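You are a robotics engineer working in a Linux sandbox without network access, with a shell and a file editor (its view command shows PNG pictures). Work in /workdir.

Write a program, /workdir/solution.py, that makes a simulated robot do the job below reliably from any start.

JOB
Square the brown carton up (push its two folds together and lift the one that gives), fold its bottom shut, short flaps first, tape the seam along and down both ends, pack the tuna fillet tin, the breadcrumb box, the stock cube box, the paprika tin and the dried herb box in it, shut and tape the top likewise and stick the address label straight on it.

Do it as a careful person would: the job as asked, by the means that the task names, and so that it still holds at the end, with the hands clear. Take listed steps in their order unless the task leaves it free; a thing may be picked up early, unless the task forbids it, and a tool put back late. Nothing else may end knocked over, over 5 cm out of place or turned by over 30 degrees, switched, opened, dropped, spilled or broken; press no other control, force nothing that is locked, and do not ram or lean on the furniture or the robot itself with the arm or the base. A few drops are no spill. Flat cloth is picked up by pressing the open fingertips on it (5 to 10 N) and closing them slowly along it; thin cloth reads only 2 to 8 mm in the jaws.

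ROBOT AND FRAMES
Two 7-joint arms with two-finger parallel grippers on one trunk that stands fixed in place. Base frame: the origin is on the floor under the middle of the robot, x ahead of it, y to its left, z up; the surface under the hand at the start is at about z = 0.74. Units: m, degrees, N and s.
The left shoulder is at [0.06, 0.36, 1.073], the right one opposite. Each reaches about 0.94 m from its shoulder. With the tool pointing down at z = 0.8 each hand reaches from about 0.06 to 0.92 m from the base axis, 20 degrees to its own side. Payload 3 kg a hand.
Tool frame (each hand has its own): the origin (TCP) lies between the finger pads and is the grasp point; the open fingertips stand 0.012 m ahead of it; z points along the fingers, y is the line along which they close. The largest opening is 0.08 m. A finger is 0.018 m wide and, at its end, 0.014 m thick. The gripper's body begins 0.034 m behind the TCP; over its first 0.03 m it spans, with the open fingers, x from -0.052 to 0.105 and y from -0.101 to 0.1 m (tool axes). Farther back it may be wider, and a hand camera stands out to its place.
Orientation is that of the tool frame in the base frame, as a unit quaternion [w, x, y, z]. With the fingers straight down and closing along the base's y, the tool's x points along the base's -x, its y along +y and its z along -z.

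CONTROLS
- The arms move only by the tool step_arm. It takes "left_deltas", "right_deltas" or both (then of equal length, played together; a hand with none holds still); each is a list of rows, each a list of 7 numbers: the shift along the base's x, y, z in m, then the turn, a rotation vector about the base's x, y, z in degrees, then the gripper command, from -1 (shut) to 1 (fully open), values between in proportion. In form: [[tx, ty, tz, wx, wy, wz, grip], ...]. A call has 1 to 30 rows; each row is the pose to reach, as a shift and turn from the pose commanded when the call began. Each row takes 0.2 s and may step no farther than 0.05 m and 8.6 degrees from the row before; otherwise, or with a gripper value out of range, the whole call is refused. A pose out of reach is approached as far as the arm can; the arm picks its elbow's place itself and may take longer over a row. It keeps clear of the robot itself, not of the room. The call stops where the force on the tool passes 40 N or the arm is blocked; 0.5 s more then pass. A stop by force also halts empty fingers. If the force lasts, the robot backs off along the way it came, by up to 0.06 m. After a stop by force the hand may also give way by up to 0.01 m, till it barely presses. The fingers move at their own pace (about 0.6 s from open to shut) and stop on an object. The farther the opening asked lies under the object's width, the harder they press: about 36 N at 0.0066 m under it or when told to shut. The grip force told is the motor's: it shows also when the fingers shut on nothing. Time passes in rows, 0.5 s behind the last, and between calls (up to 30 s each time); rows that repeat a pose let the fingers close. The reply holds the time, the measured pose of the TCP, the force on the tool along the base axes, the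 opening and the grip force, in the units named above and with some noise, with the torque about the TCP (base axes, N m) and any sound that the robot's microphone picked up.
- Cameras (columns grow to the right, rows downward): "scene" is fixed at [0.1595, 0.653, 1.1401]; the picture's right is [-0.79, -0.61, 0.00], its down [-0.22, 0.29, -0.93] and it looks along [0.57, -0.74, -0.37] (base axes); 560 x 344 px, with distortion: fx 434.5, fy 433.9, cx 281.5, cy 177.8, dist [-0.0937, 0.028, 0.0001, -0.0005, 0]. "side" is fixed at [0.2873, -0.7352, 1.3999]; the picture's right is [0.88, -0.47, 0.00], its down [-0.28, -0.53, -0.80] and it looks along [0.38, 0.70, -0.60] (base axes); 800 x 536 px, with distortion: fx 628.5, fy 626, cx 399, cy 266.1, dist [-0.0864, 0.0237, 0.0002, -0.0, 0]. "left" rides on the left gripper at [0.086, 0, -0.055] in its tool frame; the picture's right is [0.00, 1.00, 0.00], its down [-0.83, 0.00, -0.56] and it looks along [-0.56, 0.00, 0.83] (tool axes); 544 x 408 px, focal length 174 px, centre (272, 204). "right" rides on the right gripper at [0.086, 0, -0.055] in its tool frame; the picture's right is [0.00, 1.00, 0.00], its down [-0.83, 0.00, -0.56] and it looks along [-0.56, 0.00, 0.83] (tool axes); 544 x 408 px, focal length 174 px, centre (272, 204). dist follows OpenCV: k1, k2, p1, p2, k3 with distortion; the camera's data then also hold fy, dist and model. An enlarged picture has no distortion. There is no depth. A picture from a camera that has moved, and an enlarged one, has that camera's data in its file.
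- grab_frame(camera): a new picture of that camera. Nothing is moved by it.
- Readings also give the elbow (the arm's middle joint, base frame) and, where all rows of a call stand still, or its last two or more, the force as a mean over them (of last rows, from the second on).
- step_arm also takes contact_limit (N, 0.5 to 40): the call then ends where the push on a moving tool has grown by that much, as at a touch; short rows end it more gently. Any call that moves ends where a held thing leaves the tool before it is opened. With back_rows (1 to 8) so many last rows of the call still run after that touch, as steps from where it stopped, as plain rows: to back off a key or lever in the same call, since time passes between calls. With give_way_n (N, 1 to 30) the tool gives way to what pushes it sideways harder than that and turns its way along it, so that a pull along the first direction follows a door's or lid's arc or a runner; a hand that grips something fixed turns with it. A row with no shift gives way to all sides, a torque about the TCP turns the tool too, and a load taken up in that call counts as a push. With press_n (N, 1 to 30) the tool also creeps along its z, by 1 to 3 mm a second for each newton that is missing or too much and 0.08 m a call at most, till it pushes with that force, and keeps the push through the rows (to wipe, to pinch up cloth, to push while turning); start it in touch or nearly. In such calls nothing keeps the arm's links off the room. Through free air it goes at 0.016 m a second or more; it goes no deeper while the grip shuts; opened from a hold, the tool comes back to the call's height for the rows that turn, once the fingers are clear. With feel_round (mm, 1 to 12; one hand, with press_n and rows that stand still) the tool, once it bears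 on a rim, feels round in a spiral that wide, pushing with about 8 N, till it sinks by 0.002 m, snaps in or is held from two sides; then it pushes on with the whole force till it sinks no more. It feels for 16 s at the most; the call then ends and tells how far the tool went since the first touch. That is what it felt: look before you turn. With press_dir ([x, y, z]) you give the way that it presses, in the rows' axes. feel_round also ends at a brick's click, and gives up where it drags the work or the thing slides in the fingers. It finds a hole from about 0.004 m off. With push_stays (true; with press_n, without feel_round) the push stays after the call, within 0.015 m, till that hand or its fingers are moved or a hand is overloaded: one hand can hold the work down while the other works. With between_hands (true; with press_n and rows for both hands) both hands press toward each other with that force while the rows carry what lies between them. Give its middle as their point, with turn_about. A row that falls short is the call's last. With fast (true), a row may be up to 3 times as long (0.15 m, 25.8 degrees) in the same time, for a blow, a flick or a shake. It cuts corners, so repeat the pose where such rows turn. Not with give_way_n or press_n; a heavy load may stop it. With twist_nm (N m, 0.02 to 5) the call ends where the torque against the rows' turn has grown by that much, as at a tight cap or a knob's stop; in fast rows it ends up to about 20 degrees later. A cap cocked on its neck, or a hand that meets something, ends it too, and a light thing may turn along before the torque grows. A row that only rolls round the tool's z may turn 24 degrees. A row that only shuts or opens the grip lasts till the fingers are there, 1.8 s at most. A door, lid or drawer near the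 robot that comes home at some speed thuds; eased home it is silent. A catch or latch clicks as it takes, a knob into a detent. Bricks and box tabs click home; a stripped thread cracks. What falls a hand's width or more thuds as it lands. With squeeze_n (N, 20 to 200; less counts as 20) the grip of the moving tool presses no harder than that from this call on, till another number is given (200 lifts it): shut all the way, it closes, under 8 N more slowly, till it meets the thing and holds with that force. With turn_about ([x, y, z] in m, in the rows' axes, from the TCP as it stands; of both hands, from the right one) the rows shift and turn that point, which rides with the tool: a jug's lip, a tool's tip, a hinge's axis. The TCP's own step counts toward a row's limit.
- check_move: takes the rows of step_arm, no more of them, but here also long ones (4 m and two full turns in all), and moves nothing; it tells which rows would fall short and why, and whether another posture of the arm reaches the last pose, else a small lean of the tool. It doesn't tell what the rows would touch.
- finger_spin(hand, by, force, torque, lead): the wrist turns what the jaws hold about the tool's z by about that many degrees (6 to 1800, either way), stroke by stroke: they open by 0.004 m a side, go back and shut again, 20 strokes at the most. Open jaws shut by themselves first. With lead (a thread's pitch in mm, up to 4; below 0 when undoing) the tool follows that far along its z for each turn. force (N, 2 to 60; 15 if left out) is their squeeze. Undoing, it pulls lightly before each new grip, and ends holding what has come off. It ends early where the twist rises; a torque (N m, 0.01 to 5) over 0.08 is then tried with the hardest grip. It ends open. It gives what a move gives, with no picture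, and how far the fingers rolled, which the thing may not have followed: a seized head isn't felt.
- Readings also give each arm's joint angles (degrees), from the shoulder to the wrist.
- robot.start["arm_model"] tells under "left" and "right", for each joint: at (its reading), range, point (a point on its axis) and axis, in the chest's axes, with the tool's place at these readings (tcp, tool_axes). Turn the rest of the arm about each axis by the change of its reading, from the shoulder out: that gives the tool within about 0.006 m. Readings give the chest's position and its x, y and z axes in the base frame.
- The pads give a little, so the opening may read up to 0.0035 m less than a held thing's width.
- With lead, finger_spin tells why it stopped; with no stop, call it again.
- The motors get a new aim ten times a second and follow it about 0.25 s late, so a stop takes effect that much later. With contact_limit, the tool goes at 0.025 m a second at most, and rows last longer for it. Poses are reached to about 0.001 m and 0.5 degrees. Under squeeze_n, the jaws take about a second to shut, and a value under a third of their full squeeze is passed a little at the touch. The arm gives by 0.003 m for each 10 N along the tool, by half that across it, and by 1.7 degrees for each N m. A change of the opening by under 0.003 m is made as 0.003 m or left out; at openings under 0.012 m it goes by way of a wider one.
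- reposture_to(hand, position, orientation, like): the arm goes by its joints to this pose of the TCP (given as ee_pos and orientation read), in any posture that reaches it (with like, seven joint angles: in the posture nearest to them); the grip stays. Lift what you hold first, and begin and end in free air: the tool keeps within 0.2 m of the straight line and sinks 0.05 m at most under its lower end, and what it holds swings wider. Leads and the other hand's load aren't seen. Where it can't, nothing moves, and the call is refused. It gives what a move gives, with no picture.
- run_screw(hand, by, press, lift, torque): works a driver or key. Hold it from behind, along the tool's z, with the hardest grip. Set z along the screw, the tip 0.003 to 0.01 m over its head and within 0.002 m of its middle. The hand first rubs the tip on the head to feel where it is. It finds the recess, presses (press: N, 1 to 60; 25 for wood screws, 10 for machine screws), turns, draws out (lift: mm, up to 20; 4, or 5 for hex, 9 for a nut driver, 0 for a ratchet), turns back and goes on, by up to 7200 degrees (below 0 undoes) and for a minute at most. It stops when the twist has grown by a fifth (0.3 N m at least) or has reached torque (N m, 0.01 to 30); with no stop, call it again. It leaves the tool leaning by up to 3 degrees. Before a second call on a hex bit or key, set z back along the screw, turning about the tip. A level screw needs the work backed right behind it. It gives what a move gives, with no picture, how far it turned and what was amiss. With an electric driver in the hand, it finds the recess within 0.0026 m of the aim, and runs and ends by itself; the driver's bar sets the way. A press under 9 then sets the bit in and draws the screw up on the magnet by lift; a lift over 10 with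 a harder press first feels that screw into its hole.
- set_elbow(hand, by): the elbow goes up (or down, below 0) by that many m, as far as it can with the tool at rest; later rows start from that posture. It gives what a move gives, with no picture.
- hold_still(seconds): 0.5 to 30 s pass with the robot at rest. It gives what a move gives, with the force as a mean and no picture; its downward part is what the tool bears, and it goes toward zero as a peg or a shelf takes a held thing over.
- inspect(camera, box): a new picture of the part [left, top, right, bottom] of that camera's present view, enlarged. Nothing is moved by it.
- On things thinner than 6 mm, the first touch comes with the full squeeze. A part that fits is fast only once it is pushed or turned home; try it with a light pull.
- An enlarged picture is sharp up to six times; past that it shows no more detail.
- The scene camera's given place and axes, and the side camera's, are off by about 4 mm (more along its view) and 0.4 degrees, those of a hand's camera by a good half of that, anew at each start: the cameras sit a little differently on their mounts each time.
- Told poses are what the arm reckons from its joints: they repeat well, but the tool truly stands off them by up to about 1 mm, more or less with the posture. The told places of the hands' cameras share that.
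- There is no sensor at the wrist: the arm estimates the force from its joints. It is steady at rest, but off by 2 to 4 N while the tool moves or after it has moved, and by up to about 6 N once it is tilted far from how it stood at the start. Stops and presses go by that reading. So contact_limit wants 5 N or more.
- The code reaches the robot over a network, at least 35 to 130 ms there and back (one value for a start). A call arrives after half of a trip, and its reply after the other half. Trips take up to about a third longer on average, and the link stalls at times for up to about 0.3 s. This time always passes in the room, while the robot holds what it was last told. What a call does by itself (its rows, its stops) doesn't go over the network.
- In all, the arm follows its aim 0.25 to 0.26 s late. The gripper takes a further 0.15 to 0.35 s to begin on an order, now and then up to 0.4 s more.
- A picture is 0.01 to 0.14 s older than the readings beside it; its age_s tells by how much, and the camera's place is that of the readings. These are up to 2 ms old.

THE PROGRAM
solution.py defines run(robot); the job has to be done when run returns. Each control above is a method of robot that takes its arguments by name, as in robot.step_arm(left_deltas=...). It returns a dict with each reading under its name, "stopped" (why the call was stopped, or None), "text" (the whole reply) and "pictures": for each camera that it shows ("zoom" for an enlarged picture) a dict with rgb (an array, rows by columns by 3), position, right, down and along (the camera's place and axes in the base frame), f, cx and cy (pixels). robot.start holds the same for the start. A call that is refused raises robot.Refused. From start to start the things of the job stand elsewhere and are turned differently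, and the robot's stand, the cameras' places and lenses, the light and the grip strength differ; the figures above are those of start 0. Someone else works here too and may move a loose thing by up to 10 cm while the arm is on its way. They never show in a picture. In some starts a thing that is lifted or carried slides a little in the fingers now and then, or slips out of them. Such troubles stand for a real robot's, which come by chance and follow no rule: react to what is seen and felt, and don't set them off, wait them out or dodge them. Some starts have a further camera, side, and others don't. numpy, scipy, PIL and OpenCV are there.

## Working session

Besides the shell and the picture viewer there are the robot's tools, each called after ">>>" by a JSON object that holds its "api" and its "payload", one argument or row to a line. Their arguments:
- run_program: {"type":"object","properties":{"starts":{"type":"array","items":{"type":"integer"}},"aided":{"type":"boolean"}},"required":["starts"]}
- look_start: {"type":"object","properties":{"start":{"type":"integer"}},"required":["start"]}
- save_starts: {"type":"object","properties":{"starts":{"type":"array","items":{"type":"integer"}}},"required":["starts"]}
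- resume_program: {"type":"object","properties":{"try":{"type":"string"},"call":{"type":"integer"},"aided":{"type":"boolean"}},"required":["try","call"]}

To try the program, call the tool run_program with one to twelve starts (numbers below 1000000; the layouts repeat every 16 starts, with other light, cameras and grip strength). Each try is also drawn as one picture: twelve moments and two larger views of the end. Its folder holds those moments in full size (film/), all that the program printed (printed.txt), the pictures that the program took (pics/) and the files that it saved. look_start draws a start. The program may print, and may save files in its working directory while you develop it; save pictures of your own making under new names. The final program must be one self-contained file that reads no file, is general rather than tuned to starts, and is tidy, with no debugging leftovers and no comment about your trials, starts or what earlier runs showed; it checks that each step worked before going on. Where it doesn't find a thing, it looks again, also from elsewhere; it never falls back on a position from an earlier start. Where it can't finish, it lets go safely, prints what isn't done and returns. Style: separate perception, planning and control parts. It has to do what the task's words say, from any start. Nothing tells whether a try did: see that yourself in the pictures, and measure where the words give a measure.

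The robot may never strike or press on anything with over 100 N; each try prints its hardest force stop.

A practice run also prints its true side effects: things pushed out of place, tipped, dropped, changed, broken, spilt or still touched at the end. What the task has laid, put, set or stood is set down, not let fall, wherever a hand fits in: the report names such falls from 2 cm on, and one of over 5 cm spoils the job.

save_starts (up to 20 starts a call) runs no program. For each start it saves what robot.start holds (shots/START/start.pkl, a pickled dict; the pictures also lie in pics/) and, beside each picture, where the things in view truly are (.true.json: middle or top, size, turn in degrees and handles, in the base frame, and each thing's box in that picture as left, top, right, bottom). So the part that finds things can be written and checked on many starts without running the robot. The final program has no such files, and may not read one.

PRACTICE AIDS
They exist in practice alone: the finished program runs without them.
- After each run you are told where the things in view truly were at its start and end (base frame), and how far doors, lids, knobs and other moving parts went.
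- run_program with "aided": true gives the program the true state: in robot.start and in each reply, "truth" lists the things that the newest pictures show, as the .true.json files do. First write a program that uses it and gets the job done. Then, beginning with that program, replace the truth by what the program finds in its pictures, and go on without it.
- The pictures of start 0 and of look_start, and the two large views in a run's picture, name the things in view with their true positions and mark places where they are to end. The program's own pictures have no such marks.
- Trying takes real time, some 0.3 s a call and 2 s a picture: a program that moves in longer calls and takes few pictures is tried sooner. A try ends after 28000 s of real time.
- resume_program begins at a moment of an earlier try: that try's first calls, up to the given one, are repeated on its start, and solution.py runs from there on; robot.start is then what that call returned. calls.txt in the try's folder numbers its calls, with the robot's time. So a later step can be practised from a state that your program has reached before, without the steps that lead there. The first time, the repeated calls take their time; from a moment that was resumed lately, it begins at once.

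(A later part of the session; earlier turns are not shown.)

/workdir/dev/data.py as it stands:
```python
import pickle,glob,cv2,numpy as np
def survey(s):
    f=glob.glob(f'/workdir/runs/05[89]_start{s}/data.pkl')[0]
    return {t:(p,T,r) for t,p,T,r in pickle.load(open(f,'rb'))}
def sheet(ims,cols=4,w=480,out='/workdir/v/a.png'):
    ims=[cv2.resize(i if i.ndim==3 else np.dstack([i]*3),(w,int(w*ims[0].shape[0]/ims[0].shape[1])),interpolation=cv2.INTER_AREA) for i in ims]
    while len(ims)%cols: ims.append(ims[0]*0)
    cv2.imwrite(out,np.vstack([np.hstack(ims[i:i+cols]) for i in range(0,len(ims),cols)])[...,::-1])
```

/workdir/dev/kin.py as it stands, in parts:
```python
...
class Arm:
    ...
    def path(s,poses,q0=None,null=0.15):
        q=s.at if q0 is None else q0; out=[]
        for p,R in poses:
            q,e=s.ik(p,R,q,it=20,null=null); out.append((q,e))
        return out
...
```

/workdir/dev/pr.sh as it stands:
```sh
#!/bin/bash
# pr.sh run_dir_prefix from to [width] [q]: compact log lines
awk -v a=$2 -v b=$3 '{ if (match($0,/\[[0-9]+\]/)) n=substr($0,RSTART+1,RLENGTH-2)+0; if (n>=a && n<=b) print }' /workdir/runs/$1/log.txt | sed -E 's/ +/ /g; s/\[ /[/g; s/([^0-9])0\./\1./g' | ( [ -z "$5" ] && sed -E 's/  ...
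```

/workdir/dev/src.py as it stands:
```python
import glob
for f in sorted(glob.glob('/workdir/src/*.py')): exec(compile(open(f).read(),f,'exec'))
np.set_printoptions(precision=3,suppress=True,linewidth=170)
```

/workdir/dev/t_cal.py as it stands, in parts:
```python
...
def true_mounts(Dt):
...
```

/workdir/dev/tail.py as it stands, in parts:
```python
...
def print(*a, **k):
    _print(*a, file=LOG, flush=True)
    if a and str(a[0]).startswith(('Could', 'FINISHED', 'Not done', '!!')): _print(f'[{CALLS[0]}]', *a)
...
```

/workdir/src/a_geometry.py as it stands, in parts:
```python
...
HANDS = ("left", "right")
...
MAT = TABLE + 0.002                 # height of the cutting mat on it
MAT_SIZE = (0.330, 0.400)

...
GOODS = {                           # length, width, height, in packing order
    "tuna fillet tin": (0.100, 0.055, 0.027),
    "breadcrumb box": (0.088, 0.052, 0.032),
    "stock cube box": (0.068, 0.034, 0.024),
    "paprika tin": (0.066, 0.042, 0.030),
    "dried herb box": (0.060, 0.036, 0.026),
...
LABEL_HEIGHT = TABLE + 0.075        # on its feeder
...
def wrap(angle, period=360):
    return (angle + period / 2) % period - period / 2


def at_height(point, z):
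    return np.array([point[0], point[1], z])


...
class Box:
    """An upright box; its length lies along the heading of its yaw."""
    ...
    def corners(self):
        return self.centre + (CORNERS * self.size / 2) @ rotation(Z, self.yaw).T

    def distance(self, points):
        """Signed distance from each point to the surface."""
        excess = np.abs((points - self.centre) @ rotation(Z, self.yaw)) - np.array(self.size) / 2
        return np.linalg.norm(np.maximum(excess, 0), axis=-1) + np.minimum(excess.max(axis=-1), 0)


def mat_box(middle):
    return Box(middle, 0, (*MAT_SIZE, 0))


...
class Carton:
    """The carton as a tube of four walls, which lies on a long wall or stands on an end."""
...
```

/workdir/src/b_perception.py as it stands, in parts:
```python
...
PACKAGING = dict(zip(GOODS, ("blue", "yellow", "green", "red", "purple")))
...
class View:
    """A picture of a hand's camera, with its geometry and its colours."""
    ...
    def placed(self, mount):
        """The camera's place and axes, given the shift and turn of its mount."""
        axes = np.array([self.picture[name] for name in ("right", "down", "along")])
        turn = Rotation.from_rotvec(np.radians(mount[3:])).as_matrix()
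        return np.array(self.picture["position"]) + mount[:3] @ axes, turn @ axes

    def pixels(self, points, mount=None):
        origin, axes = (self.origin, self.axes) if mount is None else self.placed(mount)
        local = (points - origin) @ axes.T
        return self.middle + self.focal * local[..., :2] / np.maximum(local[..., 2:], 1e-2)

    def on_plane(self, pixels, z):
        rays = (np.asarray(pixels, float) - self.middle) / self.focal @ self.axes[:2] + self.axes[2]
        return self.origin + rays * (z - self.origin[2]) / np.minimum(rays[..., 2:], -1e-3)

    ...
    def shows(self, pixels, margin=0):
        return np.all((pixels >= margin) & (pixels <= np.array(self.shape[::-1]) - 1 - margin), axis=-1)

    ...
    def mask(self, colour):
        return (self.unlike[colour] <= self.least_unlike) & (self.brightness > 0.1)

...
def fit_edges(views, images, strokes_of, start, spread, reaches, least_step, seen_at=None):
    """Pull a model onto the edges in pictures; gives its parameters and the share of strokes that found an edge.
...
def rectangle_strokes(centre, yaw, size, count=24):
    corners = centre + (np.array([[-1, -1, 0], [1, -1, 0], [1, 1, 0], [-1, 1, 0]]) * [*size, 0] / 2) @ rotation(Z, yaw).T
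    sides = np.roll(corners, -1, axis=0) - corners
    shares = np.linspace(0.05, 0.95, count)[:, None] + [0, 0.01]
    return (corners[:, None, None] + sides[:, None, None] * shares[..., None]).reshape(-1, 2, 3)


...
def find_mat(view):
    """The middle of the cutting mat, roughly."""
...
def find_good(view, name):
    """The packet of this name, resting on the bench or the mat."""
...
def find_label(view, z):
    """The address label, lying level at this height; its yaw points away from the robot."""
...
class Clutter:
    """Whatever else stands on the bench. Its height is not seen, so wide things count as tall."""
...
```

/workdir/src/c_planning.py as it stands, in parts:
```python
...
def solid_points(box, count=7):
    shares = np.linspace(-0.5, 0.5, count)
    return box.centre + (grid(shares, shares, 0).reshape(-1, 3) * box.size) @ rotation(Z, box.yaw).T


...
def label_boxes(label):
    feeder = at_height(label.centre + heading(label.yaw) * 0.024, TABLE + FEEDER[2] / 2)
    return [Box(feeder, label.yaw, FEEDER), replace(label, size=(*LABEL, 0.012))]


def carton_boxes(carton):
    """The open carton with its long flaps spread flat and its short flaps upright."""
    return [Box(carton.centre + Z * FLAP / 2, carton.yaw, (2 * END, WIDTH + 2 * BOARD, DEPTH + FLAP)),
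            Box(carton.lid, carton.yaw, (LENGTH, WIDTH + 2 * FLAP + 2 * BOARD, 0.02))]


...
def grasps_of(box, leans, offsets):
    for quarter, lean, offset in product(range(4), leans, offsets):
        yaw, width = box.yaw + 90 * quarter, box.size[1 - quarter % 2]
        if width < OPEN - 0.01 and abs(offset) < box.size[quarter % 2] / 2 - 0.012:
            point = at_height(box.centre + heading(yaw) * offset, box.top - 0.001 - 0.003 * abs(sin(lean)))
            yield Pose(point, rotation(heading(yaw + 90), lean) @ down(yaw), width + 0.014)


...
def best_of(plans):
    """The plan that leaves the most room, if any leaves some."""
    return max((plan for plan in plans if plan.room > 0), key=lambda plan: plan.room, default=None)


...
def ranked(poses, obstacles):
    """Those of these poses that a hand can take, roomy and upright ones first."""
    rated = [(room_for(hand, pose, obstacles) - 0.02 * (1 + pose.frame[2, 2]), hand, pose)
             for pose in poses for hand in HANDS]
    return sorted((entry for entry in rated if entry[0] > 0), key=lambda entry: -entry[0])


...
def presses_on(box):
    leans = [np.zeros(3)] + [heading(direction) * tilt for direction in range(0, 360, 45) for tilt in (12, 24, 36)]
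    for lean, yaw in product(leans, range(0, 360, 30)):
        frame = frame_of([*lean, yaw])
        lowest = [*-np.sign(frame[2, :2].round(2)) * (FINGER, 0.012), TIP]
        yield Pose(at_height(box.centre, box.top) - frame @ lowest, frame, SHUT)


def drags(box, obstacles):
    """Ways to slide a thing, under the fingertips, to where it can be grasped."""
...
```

View /workdir/v/a.png

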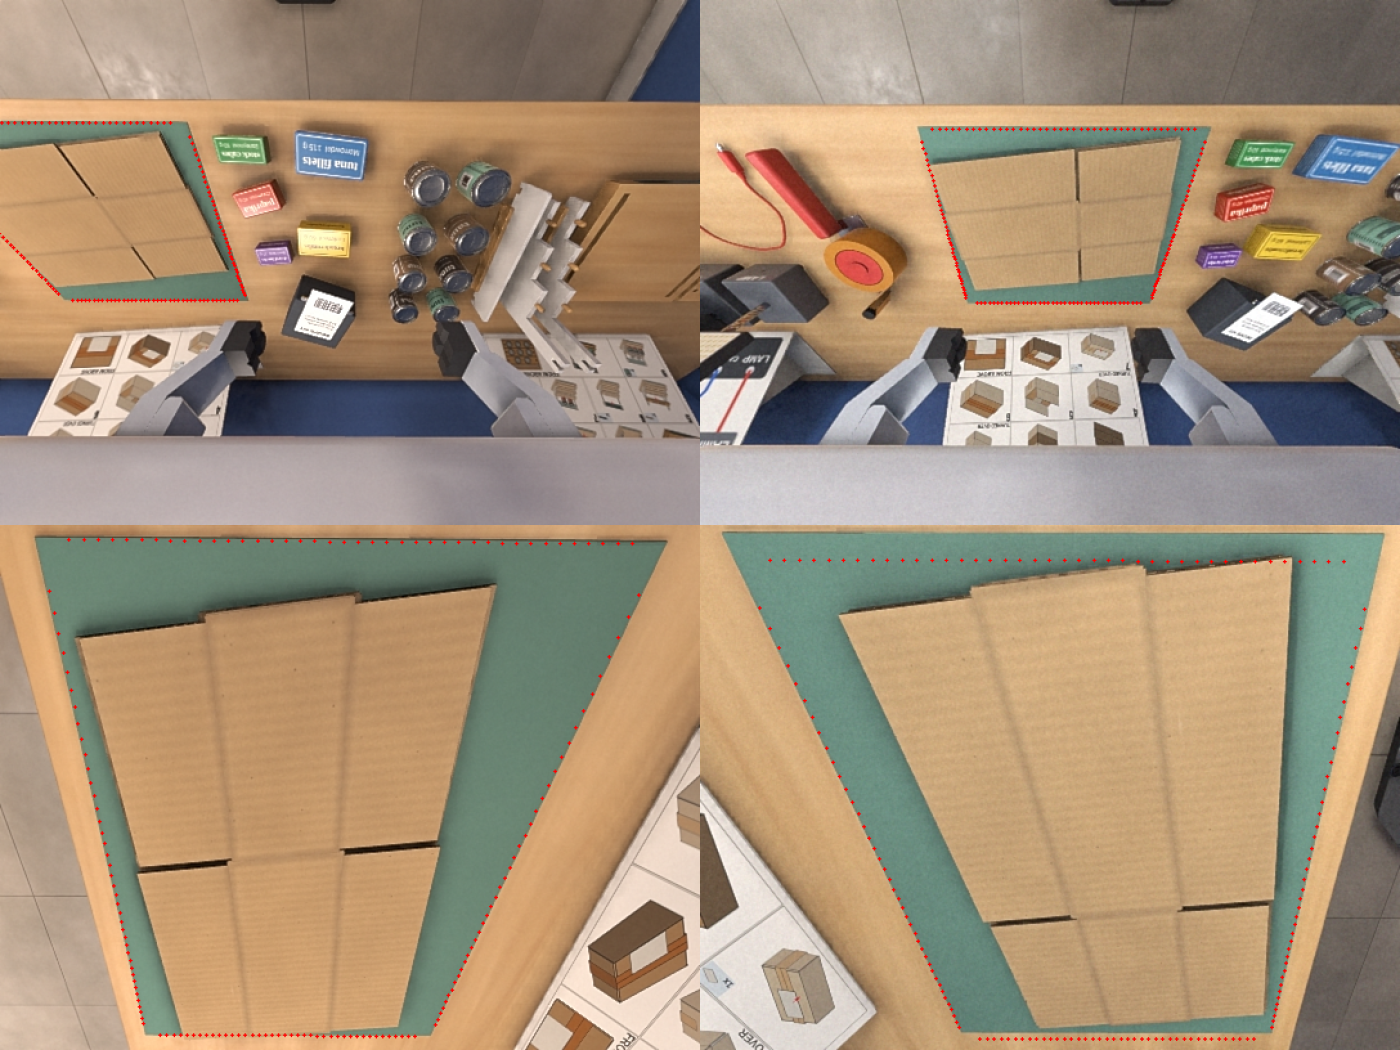

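```bash
cd /workdir && cat > dev/t_cal2.py <<'E'
import sys; sys.path.insert(0,'/workdir/dev')
from t_cal import *
for run in sys.argv[1:]:
    Dt=pickle.load(open(run+'/data.pkl','rb')); T=true_mounts(Dt); mat=Dt[-1]['mat']
    print(run,[k for k in Dt[1]['truth'] if 'mat' in k])
    for d in Dt[:4]:
        v=View(d['picture'],d['gains'],T[d['hand']][0])
        vals,s=fit_edges([v],[np.clip(v.greener,0,.6)],lambda p:[v.pixels(rectangle_strokes(at_height(p,MAT-.001),p[2],p[3:5],40))],np.r_[mat[:2],0,MAT_SIZE],[.03,.03,2,.03,.03],(30,20,14,10,6,4,3,2,2),.15)
        print('  ',d['hand'],np.round(vals,4).tolist(),round(s,2), d['pose'][0])
E
python dev/t_cal2.py runs/075_start0 runs/076_start1 runs/076_start12
```

```text
runs/075_start0 []
   left [0.701, -0.1814, 0.0651, 0.3394, 0.4101] 0.76 [0.6   0.149 1.049]
   right [0.7005, -0.1794, -0.1385, 0.3377, 0.4068] 0.81 [ 0.6   -0.301  1.05 ]
   left [0.7003, -0.1768, -0.0924, 0.3384, 0.4036] 0.79 [ 0.638 -0.021  1.11 ]
   right [0.7004, -0.178, -0.1296, 0.3379, 0.4029] 0.71 [ 0.638 -0.36   1.11 ]
runs/076_start1 []
   left [0.6974, -0.2783, 0.0823, 0.3366, 0.4088] 0.92 [0.6  0.15 1.05]
   right [0.6989, -0.2805, 0.1703, 0.337, 0.4079] 0.97 [ 0.6   -0.299  1.05 ]
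   left [0.6997, -0.2787, 0.1394, 0.338, 0.4079] 0.88 [ 0.638 -0.123  1.109]
   right [0.6992, -0.2741, 0.2215, 0.338, 0.3961] 0.79 [ 0.638 -0.463  1.11 ]
runs/076_start12 []
   left [0.6984, -0.3291, -0.2259, 0.3395, 0.4062] 1.0 [0.6  0.15 1.05]
   right [0.6987, -0.33, 0.0002, 0.3382, 0.4071] 0.73 [ 0.6  -0.3   1.05]
   left [0.7004, -0.3294, -0.0775, 0.3392, 0.4087] 0.73 [ 0.638 -0.146  1.109]
   right [0.6999, -0.3264, 0.0682, 0.339, 0.4023] 0.67 [ 0.637 -0.485  1.11 ]
```

```bash
cd /workdir && sed -i 's/MAT_SIZE = (0.330, 0.400)/MAT_SIZE = (0.340, 0.410)/' src/a_geometry.py && cat > dev/t_cal3.py <<'E'
import sys,os; sys.path.insert(0,'/workdir/dev')
from t_cal import *
def cal(views,hands,mat,reaches,size,ss,img):
    def mounts_of(values): return dict(zip(HANDS, values[5:].reshape(2, 6)))
    def strokes_of(values):
        strokes = rectangle_strokes(at_height(values, MAT - 0.001), values[2], values[3:5], 40)
        return [view.pixels(strokes, mounts_of(values)[hand]) for view, hand in zip(views, hands)]
    values, s = fit_edges(views, [img(view) for view in views], strokes_of, np.r_[mat[:2], 0, size, np.zeros(12)],
                          [0.03, 0.03, 2, ss, ss] + [0.002, 0.002, 0.003, 0.2, 0.2, 0.2] * 2, reaches, 0.15)
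    return mounts_of(values), values[:5], s
for run in sys.argv[1:]:
    Dt=pickle.load(open(run+'/data.pkl','rb')); f=run+'/mounts.pkl'
    if not os.path.exists(f): pickle.dump(true_mounts(Dt),open(f,'wb'))
    T=pickle.load(open(f,'rb'))
    views=[View(d['picture'],d['gains'],np.zeros(6)) for d in Dt[:4]]; mat=find_mat(views[1]); print(run,mat)
    for name,img in (('clip',lambda v:np.clip(v.greener,0,.6)),('raw',lambda v:v.greener)):
      for size,ss in (((.34,.41),.002),((.34,.41),.0005)):
        M,vals,s=cal(views,HANDS*2,mat,(14,10,6,4,3,2,2),size,ss,img)
        err=[]
        for d in Dt:
            if d.get('true'):
                P=Carton(**d['true']).lid; v=View.__new__(View); v.picture=d['picture']; v.focal=d['picture']['f']; v.middle=np.array([d['picture']['cx'],d['picture']['cy']])
                v.origin,v.axes=v.placed(T[d['hand']][0]); px=v.pixels(P); v.origin,v.axes=v.placed(M[d['hand']]); err.append((d['hand']=='left',*(v.on_plane(px,P[2])-P)[:2]*1000))
        err=np.array(err); print('  ',name,ss,np.round(vals,4),round(s,2),'L',err[err[:,0]==1,1:].mean(0).round(1),'R',err[err[:,0]==0,1:].mean(0).round(1),'Rtop',err[0,1:].round(1))
E
python dev/t_cal3.py runs/075_start0 runs/076_start1 runs/076_start12; grep -v "^  \[" runs/076_start12/log.txt | cut -c1-150
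```

```text
runs/075_start0 [ 0.7   -0.175  0.742]
   clip 0.002 [ 0.702 -0.181 -0.202  0.34   0.409] 0.84 L [ 1.1 -1.9] R [1.1 1.5] Rtop [ 1.1 -1.1]
   clip 0.0005 [ 0.702 -0.181 -0.175  0.34   0.41 ] 0.84 L [ 1.3 -2. ] R [1.3 1.7] Rtop [ 1.3 -1.4]
   raw 0.002 [ 0.702 -0.18  -0.21   0.34   0.409] 0.85 L [ 1.1 -2. ] R [1.1 1.4] Rtop [ 1.1 -1.1]
   raw 0.0005 [ 0.702 -0.181 -0.184  0.34   0.41 ] 0.85 L [ 1.4 -2.1] R [1.3 1.7] Rtop [ 1.3 -1.4]
runs/076_start1 [ 0.7   -0.277  0.742]
   clip 0.002 [ 0.699 -0.281  0.05   0.339  0.41 ] 0.94 L [-0.7 -2. ] R [-0.2  0.7] Rtop [-0.   0.2]
   clip 0.0005 [ 0.7   -0.281  0.025  0.34   0.41 ] 0.94 L [-0.7 -2.5] R [-0.1  1. ] Rtop [0.1 0.1]
   raw 0.002 [ 0.699 -0.281  0.042  0.339  0.41 ] 0.94 L [-0.8 -2.1] R [-0.2  0.8] Rtop [0.1 0.2]
   raw 0.0005 [ 0.7   -0.281  0.026  0.34   0.41 ] 0.94 L [-0.7 -2.7] R [-0.1  1. ] Rtop [0.1 0.1]
runs/076_start12 [ 0.7   -0.325  0.742]
   clip 0.002 [ 0.699 -0.33  -0.098  0.339  0.409] 0.81 L [-1.4 -0.5] R [-0.8  0.4] Rtop [-0.6  1. ]
   clip 0.0005 [ 0.699 -0.331 -0.094  0.34   0.41 ] 0.81 L [-1.1 -1. ] R [-0.6  0.3] Rtop [-0.5  0.7]
   raw 0.002 [ 0.699 -0.33  -0.102  0.339  0.409] 0.81 L [-1.5 -0.5] R [-0.8  0.3] Rtop [-0.6  1. ]
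   raw 0.0005 [ 0.7   -0.331 -0.095  0.34   0.41 ] 0.81 L [-1.1 -1. ] R [-0.5  0.3] Rtop [-0.5  0.6]
== 0 look the bench over [0] t=0.0 real 0
== 1 square the carton up [10] t=16.2 real 15
   LOCATE [12] seen (0.6551,-0.3691) yaw -106.9 skew 2.0 flaps [0 0 0 0] s0.76 | true (0.6573,-0.3711) yaw -106.0 skew 2.0 flaps [0 0 0 0]
   LOCATE [18] seen (0.6232,-0.3675) yaw -99.1 skew 2.0 flaps [0 0 0 0] s0.73 | true (0.6243,-0.3690) yaw -99.0 skew 2.0 flaps [0 0 0 0]
   LOCATE [24] seen (0.6170,-0.3684) yaw -96.6 skew 2.0 flaps [0 0 0 0] s0.77 | true (0.6182,-0.3695) yaw -96.0 skew 2.0 flaps [0 0 0 0]
   LOCATE [30] seen (0.6175,-0.3685) yaw -96.1 skew 2.0 flaps [0 0 0 0] s0.75 | true (0.6182,-0.3705) yaw -96.0 skew 2.0 flaps [0 0 0 0]
   LOCATE [36] seen (0.6162,-0.3678) yaw -95.6 skew 2.0 flaps [0 0 0 0] s0.78 | true (0.6175,-0.3697) yaw -95.0 skew 2.0 flaps [0 0 0 0]
Could not square the carton up: the flat carton does not slide into place.
   LOCATE [47] seen (0.6128,-0.3686) yaw -94.4 skew 2.4 flaps [0 0 0 0] s0.25 | true (0.6158,-0.3698) yaw -94.0 skew 2.0 flaps [0 0 0 0]
   LOCATE [49] seen (0.6145,-0.3678) yaw -94.5 skew 2.0 flaps [0 0 0 0] s0.77 | true (0.6158,-0.3698) yaw -94.0 skew 2.0 flaps [0 0 0 0]
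   LOCATE [55] seen (0.6145,-0.3676) yaw -94.0 skew 2.0 flaps [0 0 0 0] s0.76 | true (0.6148,-0.3688) yaw -94.0 skew 2.0 flaps [0 0 0 0]
   LOCATE [61] seen (0.6144,-0.3678) yaw -93.8 skew 2.0 flaps [0 0 0 0] s0.77 | true (0.6148,-0.3688) yaw -94.0 skew 2.0 flaps [0 0 0 0]
   LOCATE [67] seen (0.6126,-0.3679) yaw -93.0 skew 2.0 flaps [0 0 0 0] s0.77 | true (0.6131,-0.3699) yaw -93.0 skew 2.0 flaps [0 0 0 0]
   LOCATE [73] seen (0.6131,-0.3674) yaw -92.4 skew 2.0 flaps [0 0 0 0] s0.79 | true (0.6144,-0.3689) yaw -92.0 skew 2.0 flaps [0 0 0 0]
   LOCATE [87] seen (0.6108,-0.4287) yaw -92.7 skew 76.4 flaps [0 2 1 0] s0.81 | true (0.6131,-0.4291) yaw -93.0 skew 76.8 flaps [0 0 0 0]
== 2 stand the carton on end [87] t=172.1 real 181
   LOCATE [101] seen (0.6333,-0.3152) yaw 5.8 skew 77.2 flaps [ 2  0  1 -3] s0.85 | true (0.6350,-0.3150) yaw 6.0 skew 76.9 flaps [ 0  0  0 -3]
== 3 fold the bottom's short flaps [101] t=201.4 real 222
   LOCATE [105] seen (0.6331,-0.3153) yaw 5.7 skew 77.2 flaps [ 2  0  1 -4] s0.90 | true (0.6350,-0.3150) yaw 6.0 skew 76.9 flaps [ 0  0  0 -3]
   LOCATE [113] seen (0.6326,-0.3127) yaw 5.1 skew 78.6 flaps [  1 -42   1 -42] s0.85 | true (0.6350,-0.3125) yaw 5.0 skew 78.5 flaps [  0 -44   0 -43
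   LOCATE [122] seen (0.6288,-0.3253) yaw -0.9 skew 87.8 flaps [  2 -42  61 -42] s0.84 | true (0.6305,-0.3245) yaw 0.0 skew 87.4 flaps [  0 -44  63 -4
   LOCATE [131] seen (0.6351,-0.3278) yaw 1.4 skew 87.0 flaps [ 59 -41  62 -41] s0.80 | true (0.6375,-0.3275) yaw 1.0 skew 87.0 flaps [ 60 -44  62 -43
== 4 shut and tape the bottom [131] t=260.8 real 315
   LOCATE [144] seen (0.6351,-0.3319) yaw 1.9 skew 91.8 flaps [90 87 90 90] s0.71 | true (0.6365,-0.3310) yaw 2.0 skew 92.4 flaps [90 90 90 90]
   find_seat [155] [-0.151  0.002]
   find_seat [203] [-1.064  0.001]
   LOCATE [212] seen (0.6338,-0.3240) yaw 1.7 skew 92.6 flaps [90 86 90 90] s0.65 | true (0.6355,-0.3235) yaw 2.0 skew 92.3 flaps [90 90 90 90]
   tape_cover [212] 1.0
== 5 turn the carton over [218] t=423.7 real 617
   LOCATE [236] seen (0.6349,-0.3143) yaw 0.0 skew 87.9 flaps [ 1 -1  1  1] s0.78 | true (0.6370,-0.3145) yaw 0.0 skew 87.7 flaps [0 1 0 0]
== 6 spread the top's long flaps [236] t=471.9 real 674
   LOCATE [245] seen (0.6355,-0.3146) yaw -0.2 skew 87.8 flaps [  1 -85   2 -87] s0.86 | true (0.6380,-0.3150) yaw 0.0 skew 87.7 flaps [  0 -84   0 -8
== 7 pack the tuna fillet tin [245] t=491.7 real 701
   lies_in [272] True
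== 8 pack the breadcrumb box [272] t=553.5 real 764
   lies_in [305] True
== 9 pack the stock cube box [305] t=629.9 real 844
Could not pack the stock cube box: a pose was out of reach.
   LOCATE [321] seen (0.6356,-0.3148) yaw -0.0 skew 87.6 flaps [  1 -85   2 -87] s0.31 | true (0.6380,-0.3150) yaw 0.0 skew 87.7 flaps [  0 -84   0 -8
   lies_in [370] True
== 10 pack the paprika tin [370] t=771.5 real 1002
Could not pack the paprika tin: stopped in row 5 (right hand): the held thing left the tool; the commanded pose is now the measured one.
   LOCATE [387] seen (0.6355,-0.3154) yaw -0.0 skew 87.7 flaps [  1 -84   2 -87] s0.33 | true (0.6380,-0.3150) yaw 0.0 skew 87.7 flaps [  0 -84   0 -8
   lies_in [404] True
== 11 pack the dried herb box [404] t=846.7 real 1090
Could not pack the dried herb box: no hand can get at it.
   LOCATE [415] seen (0.6353,-0.3151) yaw -0.1 skew 87.8 flaps [  1 -84   2 -87] s0.34 | true (0.6380,-0.3150) yaw 0.0 skew 87.7 flaps [  0 -84   0 -8
Could not pack the dried herb box: no hand can get at it.
   LOCATE [426] seen (0.6353,-0.3153) yaw -0.1 skew 87.7 flaps [  1 -84   2 -87] s0.91 | true (0.6380,-0.3150) yaw 0.0 skew 87.7 flaps [  0 -84   0 -8
Could not pack the dried herb box: no hand can get at it.
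```

```bash
cd /workdir && dev/pr.sh 076_start12 246 410 150 | grep -v "search\|LOCATE\|park\|let_go\| pack " | cut -c1-120
```

```text
 [249] close_in L p[.64 .621 1.081] F[3 1 0] o80 
 [250] close_in R p[.596 .069 .877] F[-2 1 4] o69 
 [252] pick R p[.594 .075 .791] F[-1 0 1] o69 
 [253] pick R p[.594 .075 .779] F[-2 0 3] o69 stopped in row 7 (right hand): the force on the tool changed by as much as
 [254] pick R p[.593 .074 .779] F[-2 -1 0] o69 
 [255] pick R p[.593 .075 .846] F[-2 0 0] o69 
 [259] close_in L p[.64 .621 1.081] F[0 1 0] o80 
 [260] close_in R p[.627 .112 .876] F[-2 -1 2] o69 
 [262] pick R p[.625 .118 .79 ] F[-3 0 1] o69 
 [263] pick R p[.625 .118 .765] F[-1 0 1] o69 
 [264] pick R p[.625 .118 .766] F[-3 0 1] o55 
 [265] pick R p[.625 .118 .845] F[-2 0 -1] o55 
 [266] put R p[.691 -.154 .9 ] F[-2 0 -1] o55 
 [267] put R p[.69 -.315 .82 ] F[-1 0 0] o55 
 [268] put R p[.69 -.315 .804] F[0 0 2] o55 
 [269] put R p[.69 -.315 .804] F[0 0 2] o65 
 [270] put R p[.69 -.314 .913] F[-2 0 0] o65 
 [271] shows_inside R p[.71 -.315 .957] F[-2 0 1] o65 
 lies_in [272] True
 [276] close_in L p[.641 .621 1.08 ] F[1 1 -1] o80 
 [277] close_in R p[.685 .076 .875] F[-2 0 1] o65 
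 [279] pick R p[.699 .054 .794] F[-2 0 2] o65 
 [280] pick R p[.703 .048 .77 ] F[-1 1 1] o65 
 [281] pick R p[.703 .049 .77 ] F[0 1 2] o50 
 [282] pick R p[.69 .066 .846] F[-2 1 0] o50 
 [283] put R p[.553 .066 .9 ] F[-1 2 2] o50 
 [284] put R p[.553 .065 .785] F[-2 -1 2] o50 
 [285] put R p[.553 .065 .77 ] F[0 0 4] o50 
 [286] put R p[.553 .065 .77 ] F[-1 0 3] o62 
 [287] put R p[.519 .065 .874] F[0 2 2] o62 
 [291] close_in L p[.64 .621 1.08 ] F[1 2 -1] o80 
 [292] close_in R p[.567 .064 .881] F[0 -1 2] o66 
 [294] pick R p[.565 .068 .796] F[-2 1 2] o66 
 [295] pick R p[.565 .067 .77 ] F[-2 -1 1] o66 
 [296] pick R p[.565 .067 .77 ] F[-1 0 1] o50 
 [297] pick R p[.565 .067 .851] F[-2 0 0] o50 
 [298] put R p[.582 -.127 .9 ] F[0 0 0] o50 
 [299] put R p[.583 -.154 .9 ] F[-2 0 -1] o50 
 [300] put R p[.583 -.314 .82 ] F[-2 -1 1] o50 
 [301] put R p[.583 -.314 .804] F[-1 0 0] o50 
 [302] put R p[.583 -.314 .804] F[-1 0 1] o62 
 [303] put R p[.583 -.315 .914] F[0 -1 0] o62 
 [304] shows_inside R p[.561 -.314 .956] F[-2 0 1] o62 
 lies_in [305] True
 [310] close_in L p[.837 .122 .888] F[0 1 -2] o0 
 [312] drag L p[.857 .11 .784] F[0 2 -1] o0 
 [313] drag L p[.856 .109 .779] F[1 3 3] o0 left hand out of reach, approached as far as the arm can: row 4 (row 4: the 
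 [314] drag L p[.856 .109 .779] F[2 3 3] o0 left hand out of reach, approached as far as the arm can: row 1 (row 1: the 
 [318] locate L p[.635 -.145 1.11 ] F[1 3 -1] o80 R p[.635 -.485 1.109] F[-1 -1 2] o80 
 [321] locate L p[.636 -.045 1.109] F[-1 2 0] o80 
 [325] close_in L p[.838 .122 .886] F[0 2 -1] o0 
 [327] drag L p[.857 .109 .784] F[-1 3 -1] o0 
 [328] drag L p[.857 .11 .779] F[0 3 6] o0 
 [329] drag L p[.81 .13 .779] F[2 0 3] o0 
 [330] drag L p[.794 .145 .883] F[-1 0 1] o0 
 [334] close_in L p[.797 .133 .887] F[0 2 -1] o0 
 [336] drag L p[.798 .132 .78 ] F[2 3 -1] o0 
 [337] drag L p[.799 .132 .776] F[-1 5 5] o0 
 [338] drag L p[.728 .093 .777] F[3 1 4] o0 
 [339] drag L p[.725 .093 .883] F[-1 2 -2] o0 
 [343] close_in L p[.726 .094 .873] F[0 1 -1] o48 
 [345] pick L p[.727 .092 .788] F[1 1 0] o48 
 [346] pick L p[.726 .093 .762] F[1 1 0] o48 
 [347] pick L p[.726 .093 .762] F[1 1 0] o33 
 [348] pick L p[.727 .093 .842] F[3 2 -2] o33 
 [349] put L p[.566 .065 .899] F[1 1 -2] o33 
 [350] put L p[.565 .065 .778] F[0 3 0] o33 
 [351] put L p[.565 .065 .763] F[1 2 -1] o33 
 [352] put L p[.565 .066 .763] F[1 2 -1] o45 
 [353] put L p[.566 .065 .872] F[0 2 -2] o45 
 [357] close_in L p[.64 .621 1.08 ] F[1 1 -1] o80 
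 [358] close_in R p[.563 .064 .873] F[-1 2 2] o80 
 [360] pick R p[.559 .064 .787] F[-1 0 1] o80 
 [361] pick R p[.559 .064 .763] F[-2 0 3] o80 
 [362] pick R p[.559 .064 .763] F[-3 0 2] o67 
 [363] pick R p[.559 .064 .842] F[0 0 0] o67 
 [364] put R p[.635 -.206 .9 ] F[-3 0 0] o67 
 [365] put R p[.635 -.366 .82 ] F[-1 -1 2] o67 
 [366] put R p[.635 -.366 .804] F[-4 2 1] o67 
 [367] put R p[.635 -.366 .804] F[-3 2 2] o78 
 [368] put R p[.634 -.366 .913] F[-3 1 -2] o78 
 [369] shows_inside R p[.635 -.239 .956] F[-2 0 1] o78 
 lies_in [370] True
 [374] close_in L p[.64 .62 1.079] F[0 3 0] o80 
 [375] close_in R p[.575 -.07 .879] F[-2 0 1] o78 
 [377] pick R p[.576 -.069 .794] F[-2 1 2] o78 
 [378] pick R p[.575 -.069 .768] F[-1 1 2] o78 
 [379] pick R p[.575 -.069 .768] F[-1 1 2] o65 
 [380] pick R p[.574 -.069 .836] F[-2 -1 0] o14 stopped in row 5 (right hand): the held thing left the tool; the command
 [384] locate L p[.636 -.146 1.109] F[1 3 -1] o80 R p[.636 -.485 1.109] F[-1 0 1] o80 
 [387] locate L p[.636 -.044 1.109] F[1 3 -2] o80 
 [391] close_in L p[.641 .62 1.08 ] F[0 2 -3] o80 
 [392] close_in R p[.574 -.078 .878] F[0 -1 1] o80 
 [394] pick R p[.575 -.078 .794] F[-3 1 1] o80 
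 [395] pick R p[.575 -.079 .768] F[-1 0 0] o80 
 [396] pick R p[.576 -.079 .768] F[-1 0 0] o65 
 [397] pick R p[.575 -.08 .848] F[-1 0 0] o65 
 [398] put R p[.642 -.166 .899] F[-2 1 2] o65 
 [399] put R p[.642 -.326 .826] F[-1 0 0] o65 
 [400] put R p[.642 -.325 .811] F[-2 0 2] o65 
 [401] put R p[.641 -.326 .81 ] F[-2 1 2] o77 
 [402] put R p[.641 -.325 .92 ] F[-2 0 1] o77 
 [403] shows_inside R p[.711 -.315 .956] F[-4 0 2] o77 
 lies_in [404] True
```

View /workdir/runs/076_start12/film.png

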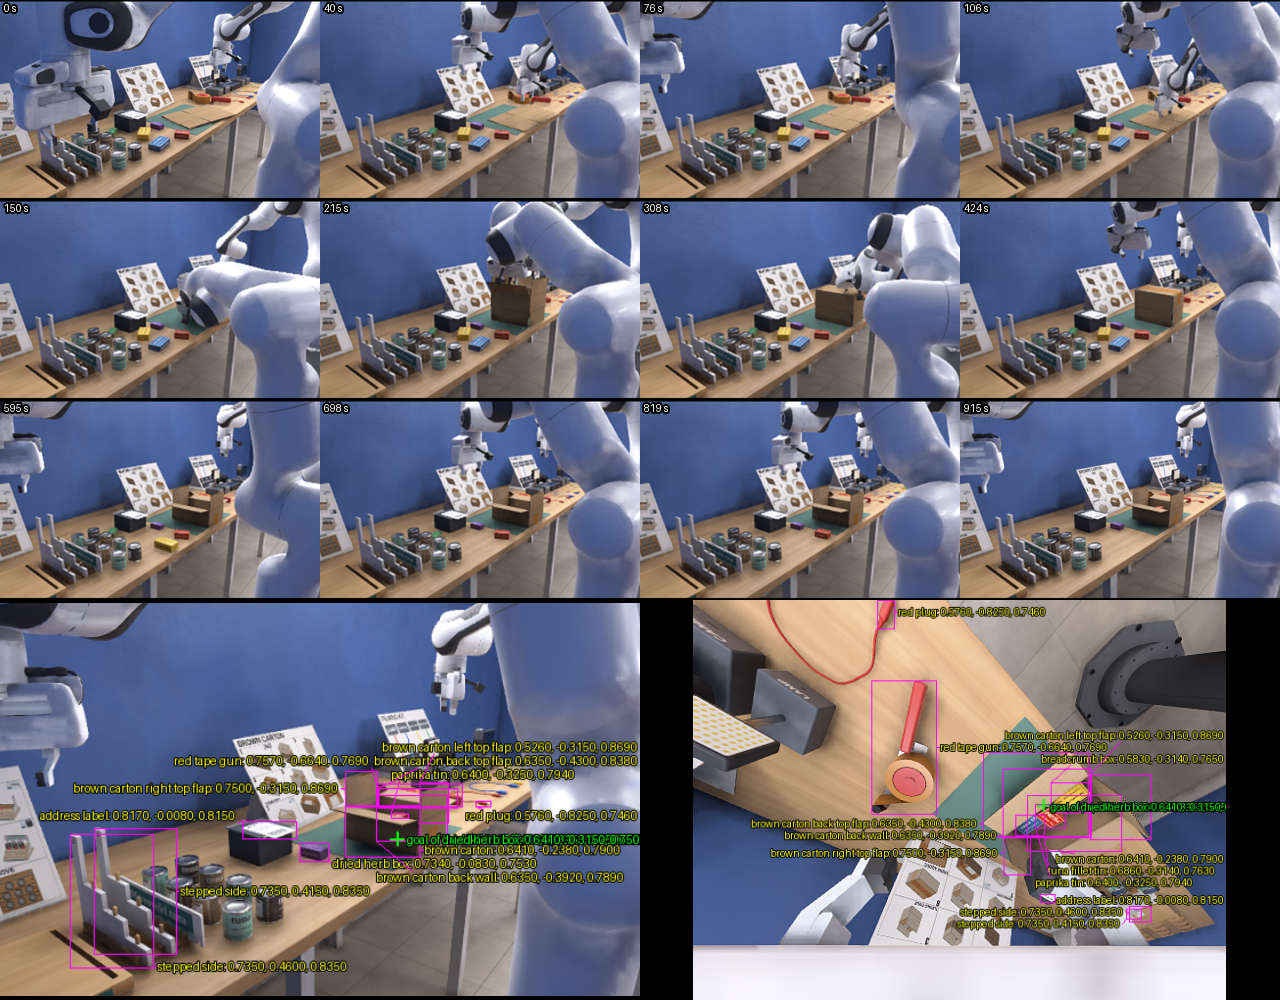

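```bash
cd /workdir && cat dev/t_pack.py; cat dev/t_plan.py | head -30; cat > dev/t_p12.py <<'E'
import pickle,sys,time
exec(open('/workdir/dev/src.py').read())
sys.path.insert(0,'/workdir/dev'); from data import sheet
Dt=pickle.load(open('runs/076_start12/data.pkl','rb')); S=pickle.load(open('runs/076_start12/state11.pkl','rb'))
L=[d for d in Dt if 'look_at_goods' in d['who']]
v=View(L[0]['picture'],L[0]['gains'],L[0]['mount']); goods={n:find_good(v,n) for n in GOODS}; label=find_label(v,LABEL_HEIGHT); print(goods,label)
MAT_SIZE=(.33,.4)
cl=Clutter(v,[*filter(None,goods.values()),*label_boxes(label),mat_box(S['mat'])])
v2=View(L[-1]['picture'],L[-1]['gains'],L[-1]['mount']); box=find_good(v2,'dried herb box'); l2=find_label(v2,LABEL_HEIGHT); print(box,l2)
carton=Carton(**S['carton']); ob=[cl,*label_boxes(l2 or label),*carton_boxes(carton)]
for o in (ob,ob[1:]):
  print(len(ranked(presses_on(box),o)), [round(x[0],4) for x in ranked(presses_on(box),o)[:5]], len(ranked(grasps_of(box,(0,18,-18,35,-35),(0,.012,-.012)),o)), best_of(drags(box,o)))
print([round(o.distance(solid_points(box)).min(),4) for o in ob])
sheet([L[0]['picture']['rgb'],L[-1]['picture']['rgb'],((cl.gap<0)*255).astype(np.uint8)],3,500)
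E
python dev/t_p12.py
```

```text
from t_plan import *
for s in map(int,sys.argv[1:]) if sys.argv[1:] else range(16):
    goods,gun,label,mat,fixed=scene(s); D=survey(s); G=white_balance(D['wide_left'][0]); v=View(D['goods2'][0],G,np.zeros(6))
    c=Clutter(v,list(goods.values())+label_boxes(label)+[mat_box(mat)])
    w=work_spot(mat); up=Carton(w[0],w[1],0,92.5); left=dict(goods); print(s,end=' ')
    for n in GOODS:
        b=left.pop(n); ob=[c]+gun_boxes(gun)+label_boxes(label)+list(left.values())+carton_boxes(up); t0=time.time(); print(n[:4],end=' ')
        for k in range(4):
            kind,tr=plan_packing(n,b,up,ob)
            if not tr: print('NONE',end=' '); break
            print(f'{kind if kind!="pack" else ""}{tr.room*1000:.0f}{tr.hand[0]}',end=' ')
            if kind=='pack': break
            turn=tr.release.frame@tr.grasp.frame.T
            b=Box(tr.release.point+turn@(b.centre-tr.grasp.point),b.yaw+yaw_of(turn[:,0]),b.size)
            print(f'L{np.degrees(np.arccos(-tr.grasp.frame[2,2])):.0f}>{b.centre[0]:.2f},{b.centre[1]-mat[1]:.2f}',end=' ')
        print(f'({time.time()-t0:.0f}s)' if time.time()-t0>1 else '',end='| ')
    print()
from data import *
from layouts import things
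from src import *
import time,sys
def scene(s):
    D=survey(s); T=things(s)
    for t in D:
        for x in D[t][1].values(): T.setdefault(x['name'],x)
    goods={n:Box(np.array(T[n]['centre']),T[n]['yaw'],GOODS[n]) for n in GOODS}
    t=T['red tape gun']; gun=Gun(at_height(t['centre'],GUN_TOP)+rotation(Z,t['yaw'])@[0.04,0.009,0],t['yaw'])
    t=T['address label']; label=Box(np.array(t['centre']),t['yaw']+90,(*LABEL,0.001))
    mat=np.array([0.697,-0.18+{0:0,8:0,4:-.05,11:-.15,12:-.15,14:-.2}.get(s,-.1),MAT])
    fixed=gun_boxes(gun)+label_boxes(label)+[Box(np.array([0.65,mat[1]+0.63,0.768]),0,(0.15,0.22,0.056)),Box(np.array([0.97,mat[1],0.76]),0,(0.15,0.4,0.04)),Box(np.array([1.02,mat[1],0.8]),0,(0.15,0.4,0.12))]
    return goods,gun,label,mat,fixed
if __name__=='__main__':
  for s in map(int,sys.argv[1:]) if sys.argv[1:] else range(16):
    goods,gun,label,mat,fixed=scene(s); ob=fixed+list(goods.values()); t0=time.time()
    flat,slide=plan_squaring(mat,ob); p=Squaring(flat,slide)
    cl=lambda poses:round(1000*clearance(np.concatenate([hand_points(q) for q in poses]),ob))
    rc=lambda h,poses:round(1000*min(spare_reach(h,q) for q in poses))
    print(s,'flat',round(flat.x,3),round(flat.y-mat[1],3),slide,'clear L',cl([p.left(2,-0.012)]),cl([p.left(a,0) for a in p.ANGLES]),'R',cl([p.right(2,-0.012)]),'reach',rc('left',[p.left(a,0) for a in p.ANGLES]),round(time.time()-t0,1),end=' | ')
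    w=work_spot(mat); up=Carton(w[0],w[1],0,92.5); bt=Carton(w[0],w[1],0,87.5,on_flaps=True)
    q=[clamping(up.centre+X*0.04+Z*0.026,0,10,g) for g in(0,0.012)]+[clamping(up.centre+Z*0.105,0,-80,0.015)]
    print('clamp',[cl([x[h] for x in q]) for h in HANDS],'spread',[cl([spreading(up,h,a,0.05) for a in(90,130,165)]) for h in HANDS],'long',[cl([shifted(folding_long(up,h,-111),Y*SIDE[h]*0.03)]) for h in HANDS],
      'reach',rc('left',[shifted(spreading(bt,'left',0,0.058,0.012),Z*0.04)]),rc('left',[folding_long(bt,'left',90),on_lid(bt,0.02,0.055,0)]),rc('left',[clamping(np.array([w[0]+0.04,w[1],z]),0,r,0)['left'] for z,r in((0.815,10),(0.94,-50),(0.94,10),(0.94,40),(0.93,-80))]))
    left=dict(goods); print('    ',end='')
    for n in GOODS:
        b=left.pop(n); ob=fixed+list(left.values())+carton_boxes(up); t0=time.time()
        room,tr=plan_packing(n,b,up,ob); o=f'{n[:4]} {room*1000:.0f}'
        if tr: o+=tr.hand[0]
{'tuna fillet tin': Box(centre=array([0.597, 0.069, 0.753]), yaw=np.float64(100.0231552497524), size=(0.1, 0.055, 0.027)), 'breadcrumb box': Box(centre=array([0.711, 0.038, 0.756]), yaw=np.float64(-56.07576059601782), size=(0.088, 0.052, 0.032)), 'stock cube box': Box(centre=array([0.842, 0.112, 0.752]), yaw=np.float64(-53.54586391818237), size=(0.068, 0.034, 0.024)), 'paprika tin': Box(centre=array([ 0.573, -0.064,  0.755]), yaw=np.float64(25.318411178270665), size=(0.066, 0.042, 0.03)), 'dried herb box': None} Box(centre=array([ 0.813, -0.01 ,  0.815]), yaw=np.float64(-1.124338346309628), size=(0.114, 0.076, 0.001))
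Box(centre=array([ 0.733, -0.084,  0.753]), yaw=np.float64(2.2578859710292845), size=(0.06, 0.036, 0.026)) Box(centre=array([ 0.812, -0.01 ,  0.815]), yaw=np.float64(-1.16149665138677), size=(0.114, 0.076, 0.001))
0 [] 0 None
20 [np.float64(0.01), np.float64(0.007), np.float64(0.007), np.float64(0.0046), np.float64(0.0045)] 0 Transfer(room=np.float64(0.010013649190158524), hand='left', grasp=Pose(point=array([ 0.741, -0.082,  0.783]), frame=array([[ 0.457,  0.791,  0.407],
       [ 0.866, -0.5  , -0.   ],
       [ 0.203,  0.352, -0.914]]), opening=0.0), release=Pose(point=array([ 0.701, -0.013,  0.783]), frame=array([[ 0.457,  0.791,  0.407],
       [ 0.866, -0.5  , -0.   ],
       [ 0.203,  0.352, -0.914]]), opening=0.0))
[np.float64(-0.0191), np.float64(0.0137), np.float64(0.0587), np.float64(0.1336), np.float64(0.094)]
```

View /workdir/v/a.png

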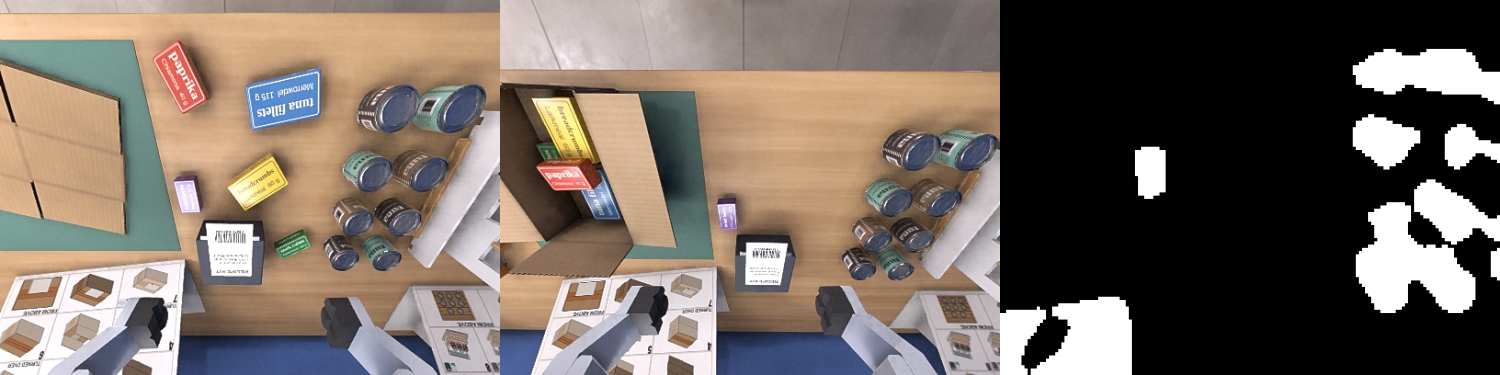

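```bash
cd /workdir && cat > dev/t_g2.py <<'E'
import pickle,sys,time
exec(open('/workdir/dev/src.py').read())
sys.path.insert(0,'/workdir/dev'); from data import sheet
ims=[]; errs=[]
for run in sys.argv[1:]:
    Dt=pickle.load(open(run+'/data.pkl','rb'))
    for d in Dt:
        if 'look_at_goods' in d['who'] or 'close_in' in d['who']:
            v=View(d['picture'],d['gains'],d['mount'])
            for n in GOODS:
                t=d['truth'].get(n)
                if not t or t['centre'][1]<d['mat'][1]+0.17: continue
                tb=Box(np.array(t['centre']),t['yaw'],GOODS[n]); px=v.pixels(tb.corners())
                if not v.shows(px,3).all() or ('close_in' in d['who'] and np.linalg.norm(px.mean(0)-[272,204])>90): continue
                b=find_good(v,n); e=b and (np.linalg.norm(b.centre-tb.centre)*1000,wrap(b.yaw-tb.yaw,180))
                if b: errs.append(('close_in' in d['who'],*np.abs(e)))
                if b is None or e[0]>5 or abs(e[1])>5:
                    print(run[5:],d['call'],d['who'][-1],n,e and np.round(e,1))
                    c=px.mean(0); r=int(np.ptp(px,axis=0).max()*.7)+8
                    crop=lambda im:cv2.resize(cv2.getRectSubPix(im,(2*r,2*r),tuple(map(float,c))),(150,150))
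                    ims.append(np.vstack([crop(d['picture']['rgb']),crop(np.dstack([v.mask(PACKAGING[n])*255,v.mask('grey')*255,v.mask('brown')*90]).astype(np.uint8))]))
errs=np.array(errs); print(len(errs),[ (np.percentile(errs[errs[:,0]==k,1:],[50,90],axis=0).round(1).tolist()) for k in (0,1)])
if ims: sheet(ims[:24],12,130)
E
python dev/t_g2.py runs/075_start0 runs/076_start1 runs/076_start12 runs/067_start14
```

```text
076_start1 10 search breadcrumb box [5.2 1.8]
076_start1 10 search dried herb box [5.2 2. ]
076_start12 10 search dried herb box None
076_start12 258 search stock cube box [3.8 5.2]
076_start12 258 search dried herb box None
076_start12 275 search dried herb box None
076_start12 290 search stock cube box [4.1 5.1]
076_start12 290 search dried herb box None
076_start12 309 search dried herb box None
076_start12 324 search dried herb box None
076_start12 333 search dried herb box None
076_start12 342 search dried herb box None
076_start12 356 search dried herb box None
076_start12 373 search dried herb box None
076_start12 390 search dried herb box None
076_start12 407 search dried herb box None
076_start12 418 search dried herb box None
076_start12 429 search dried herb box None
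111 [[[2.5, 0.9], [4.1, 3.0]], [[2.1, 0.5], [3.8, 1.0]]]
```

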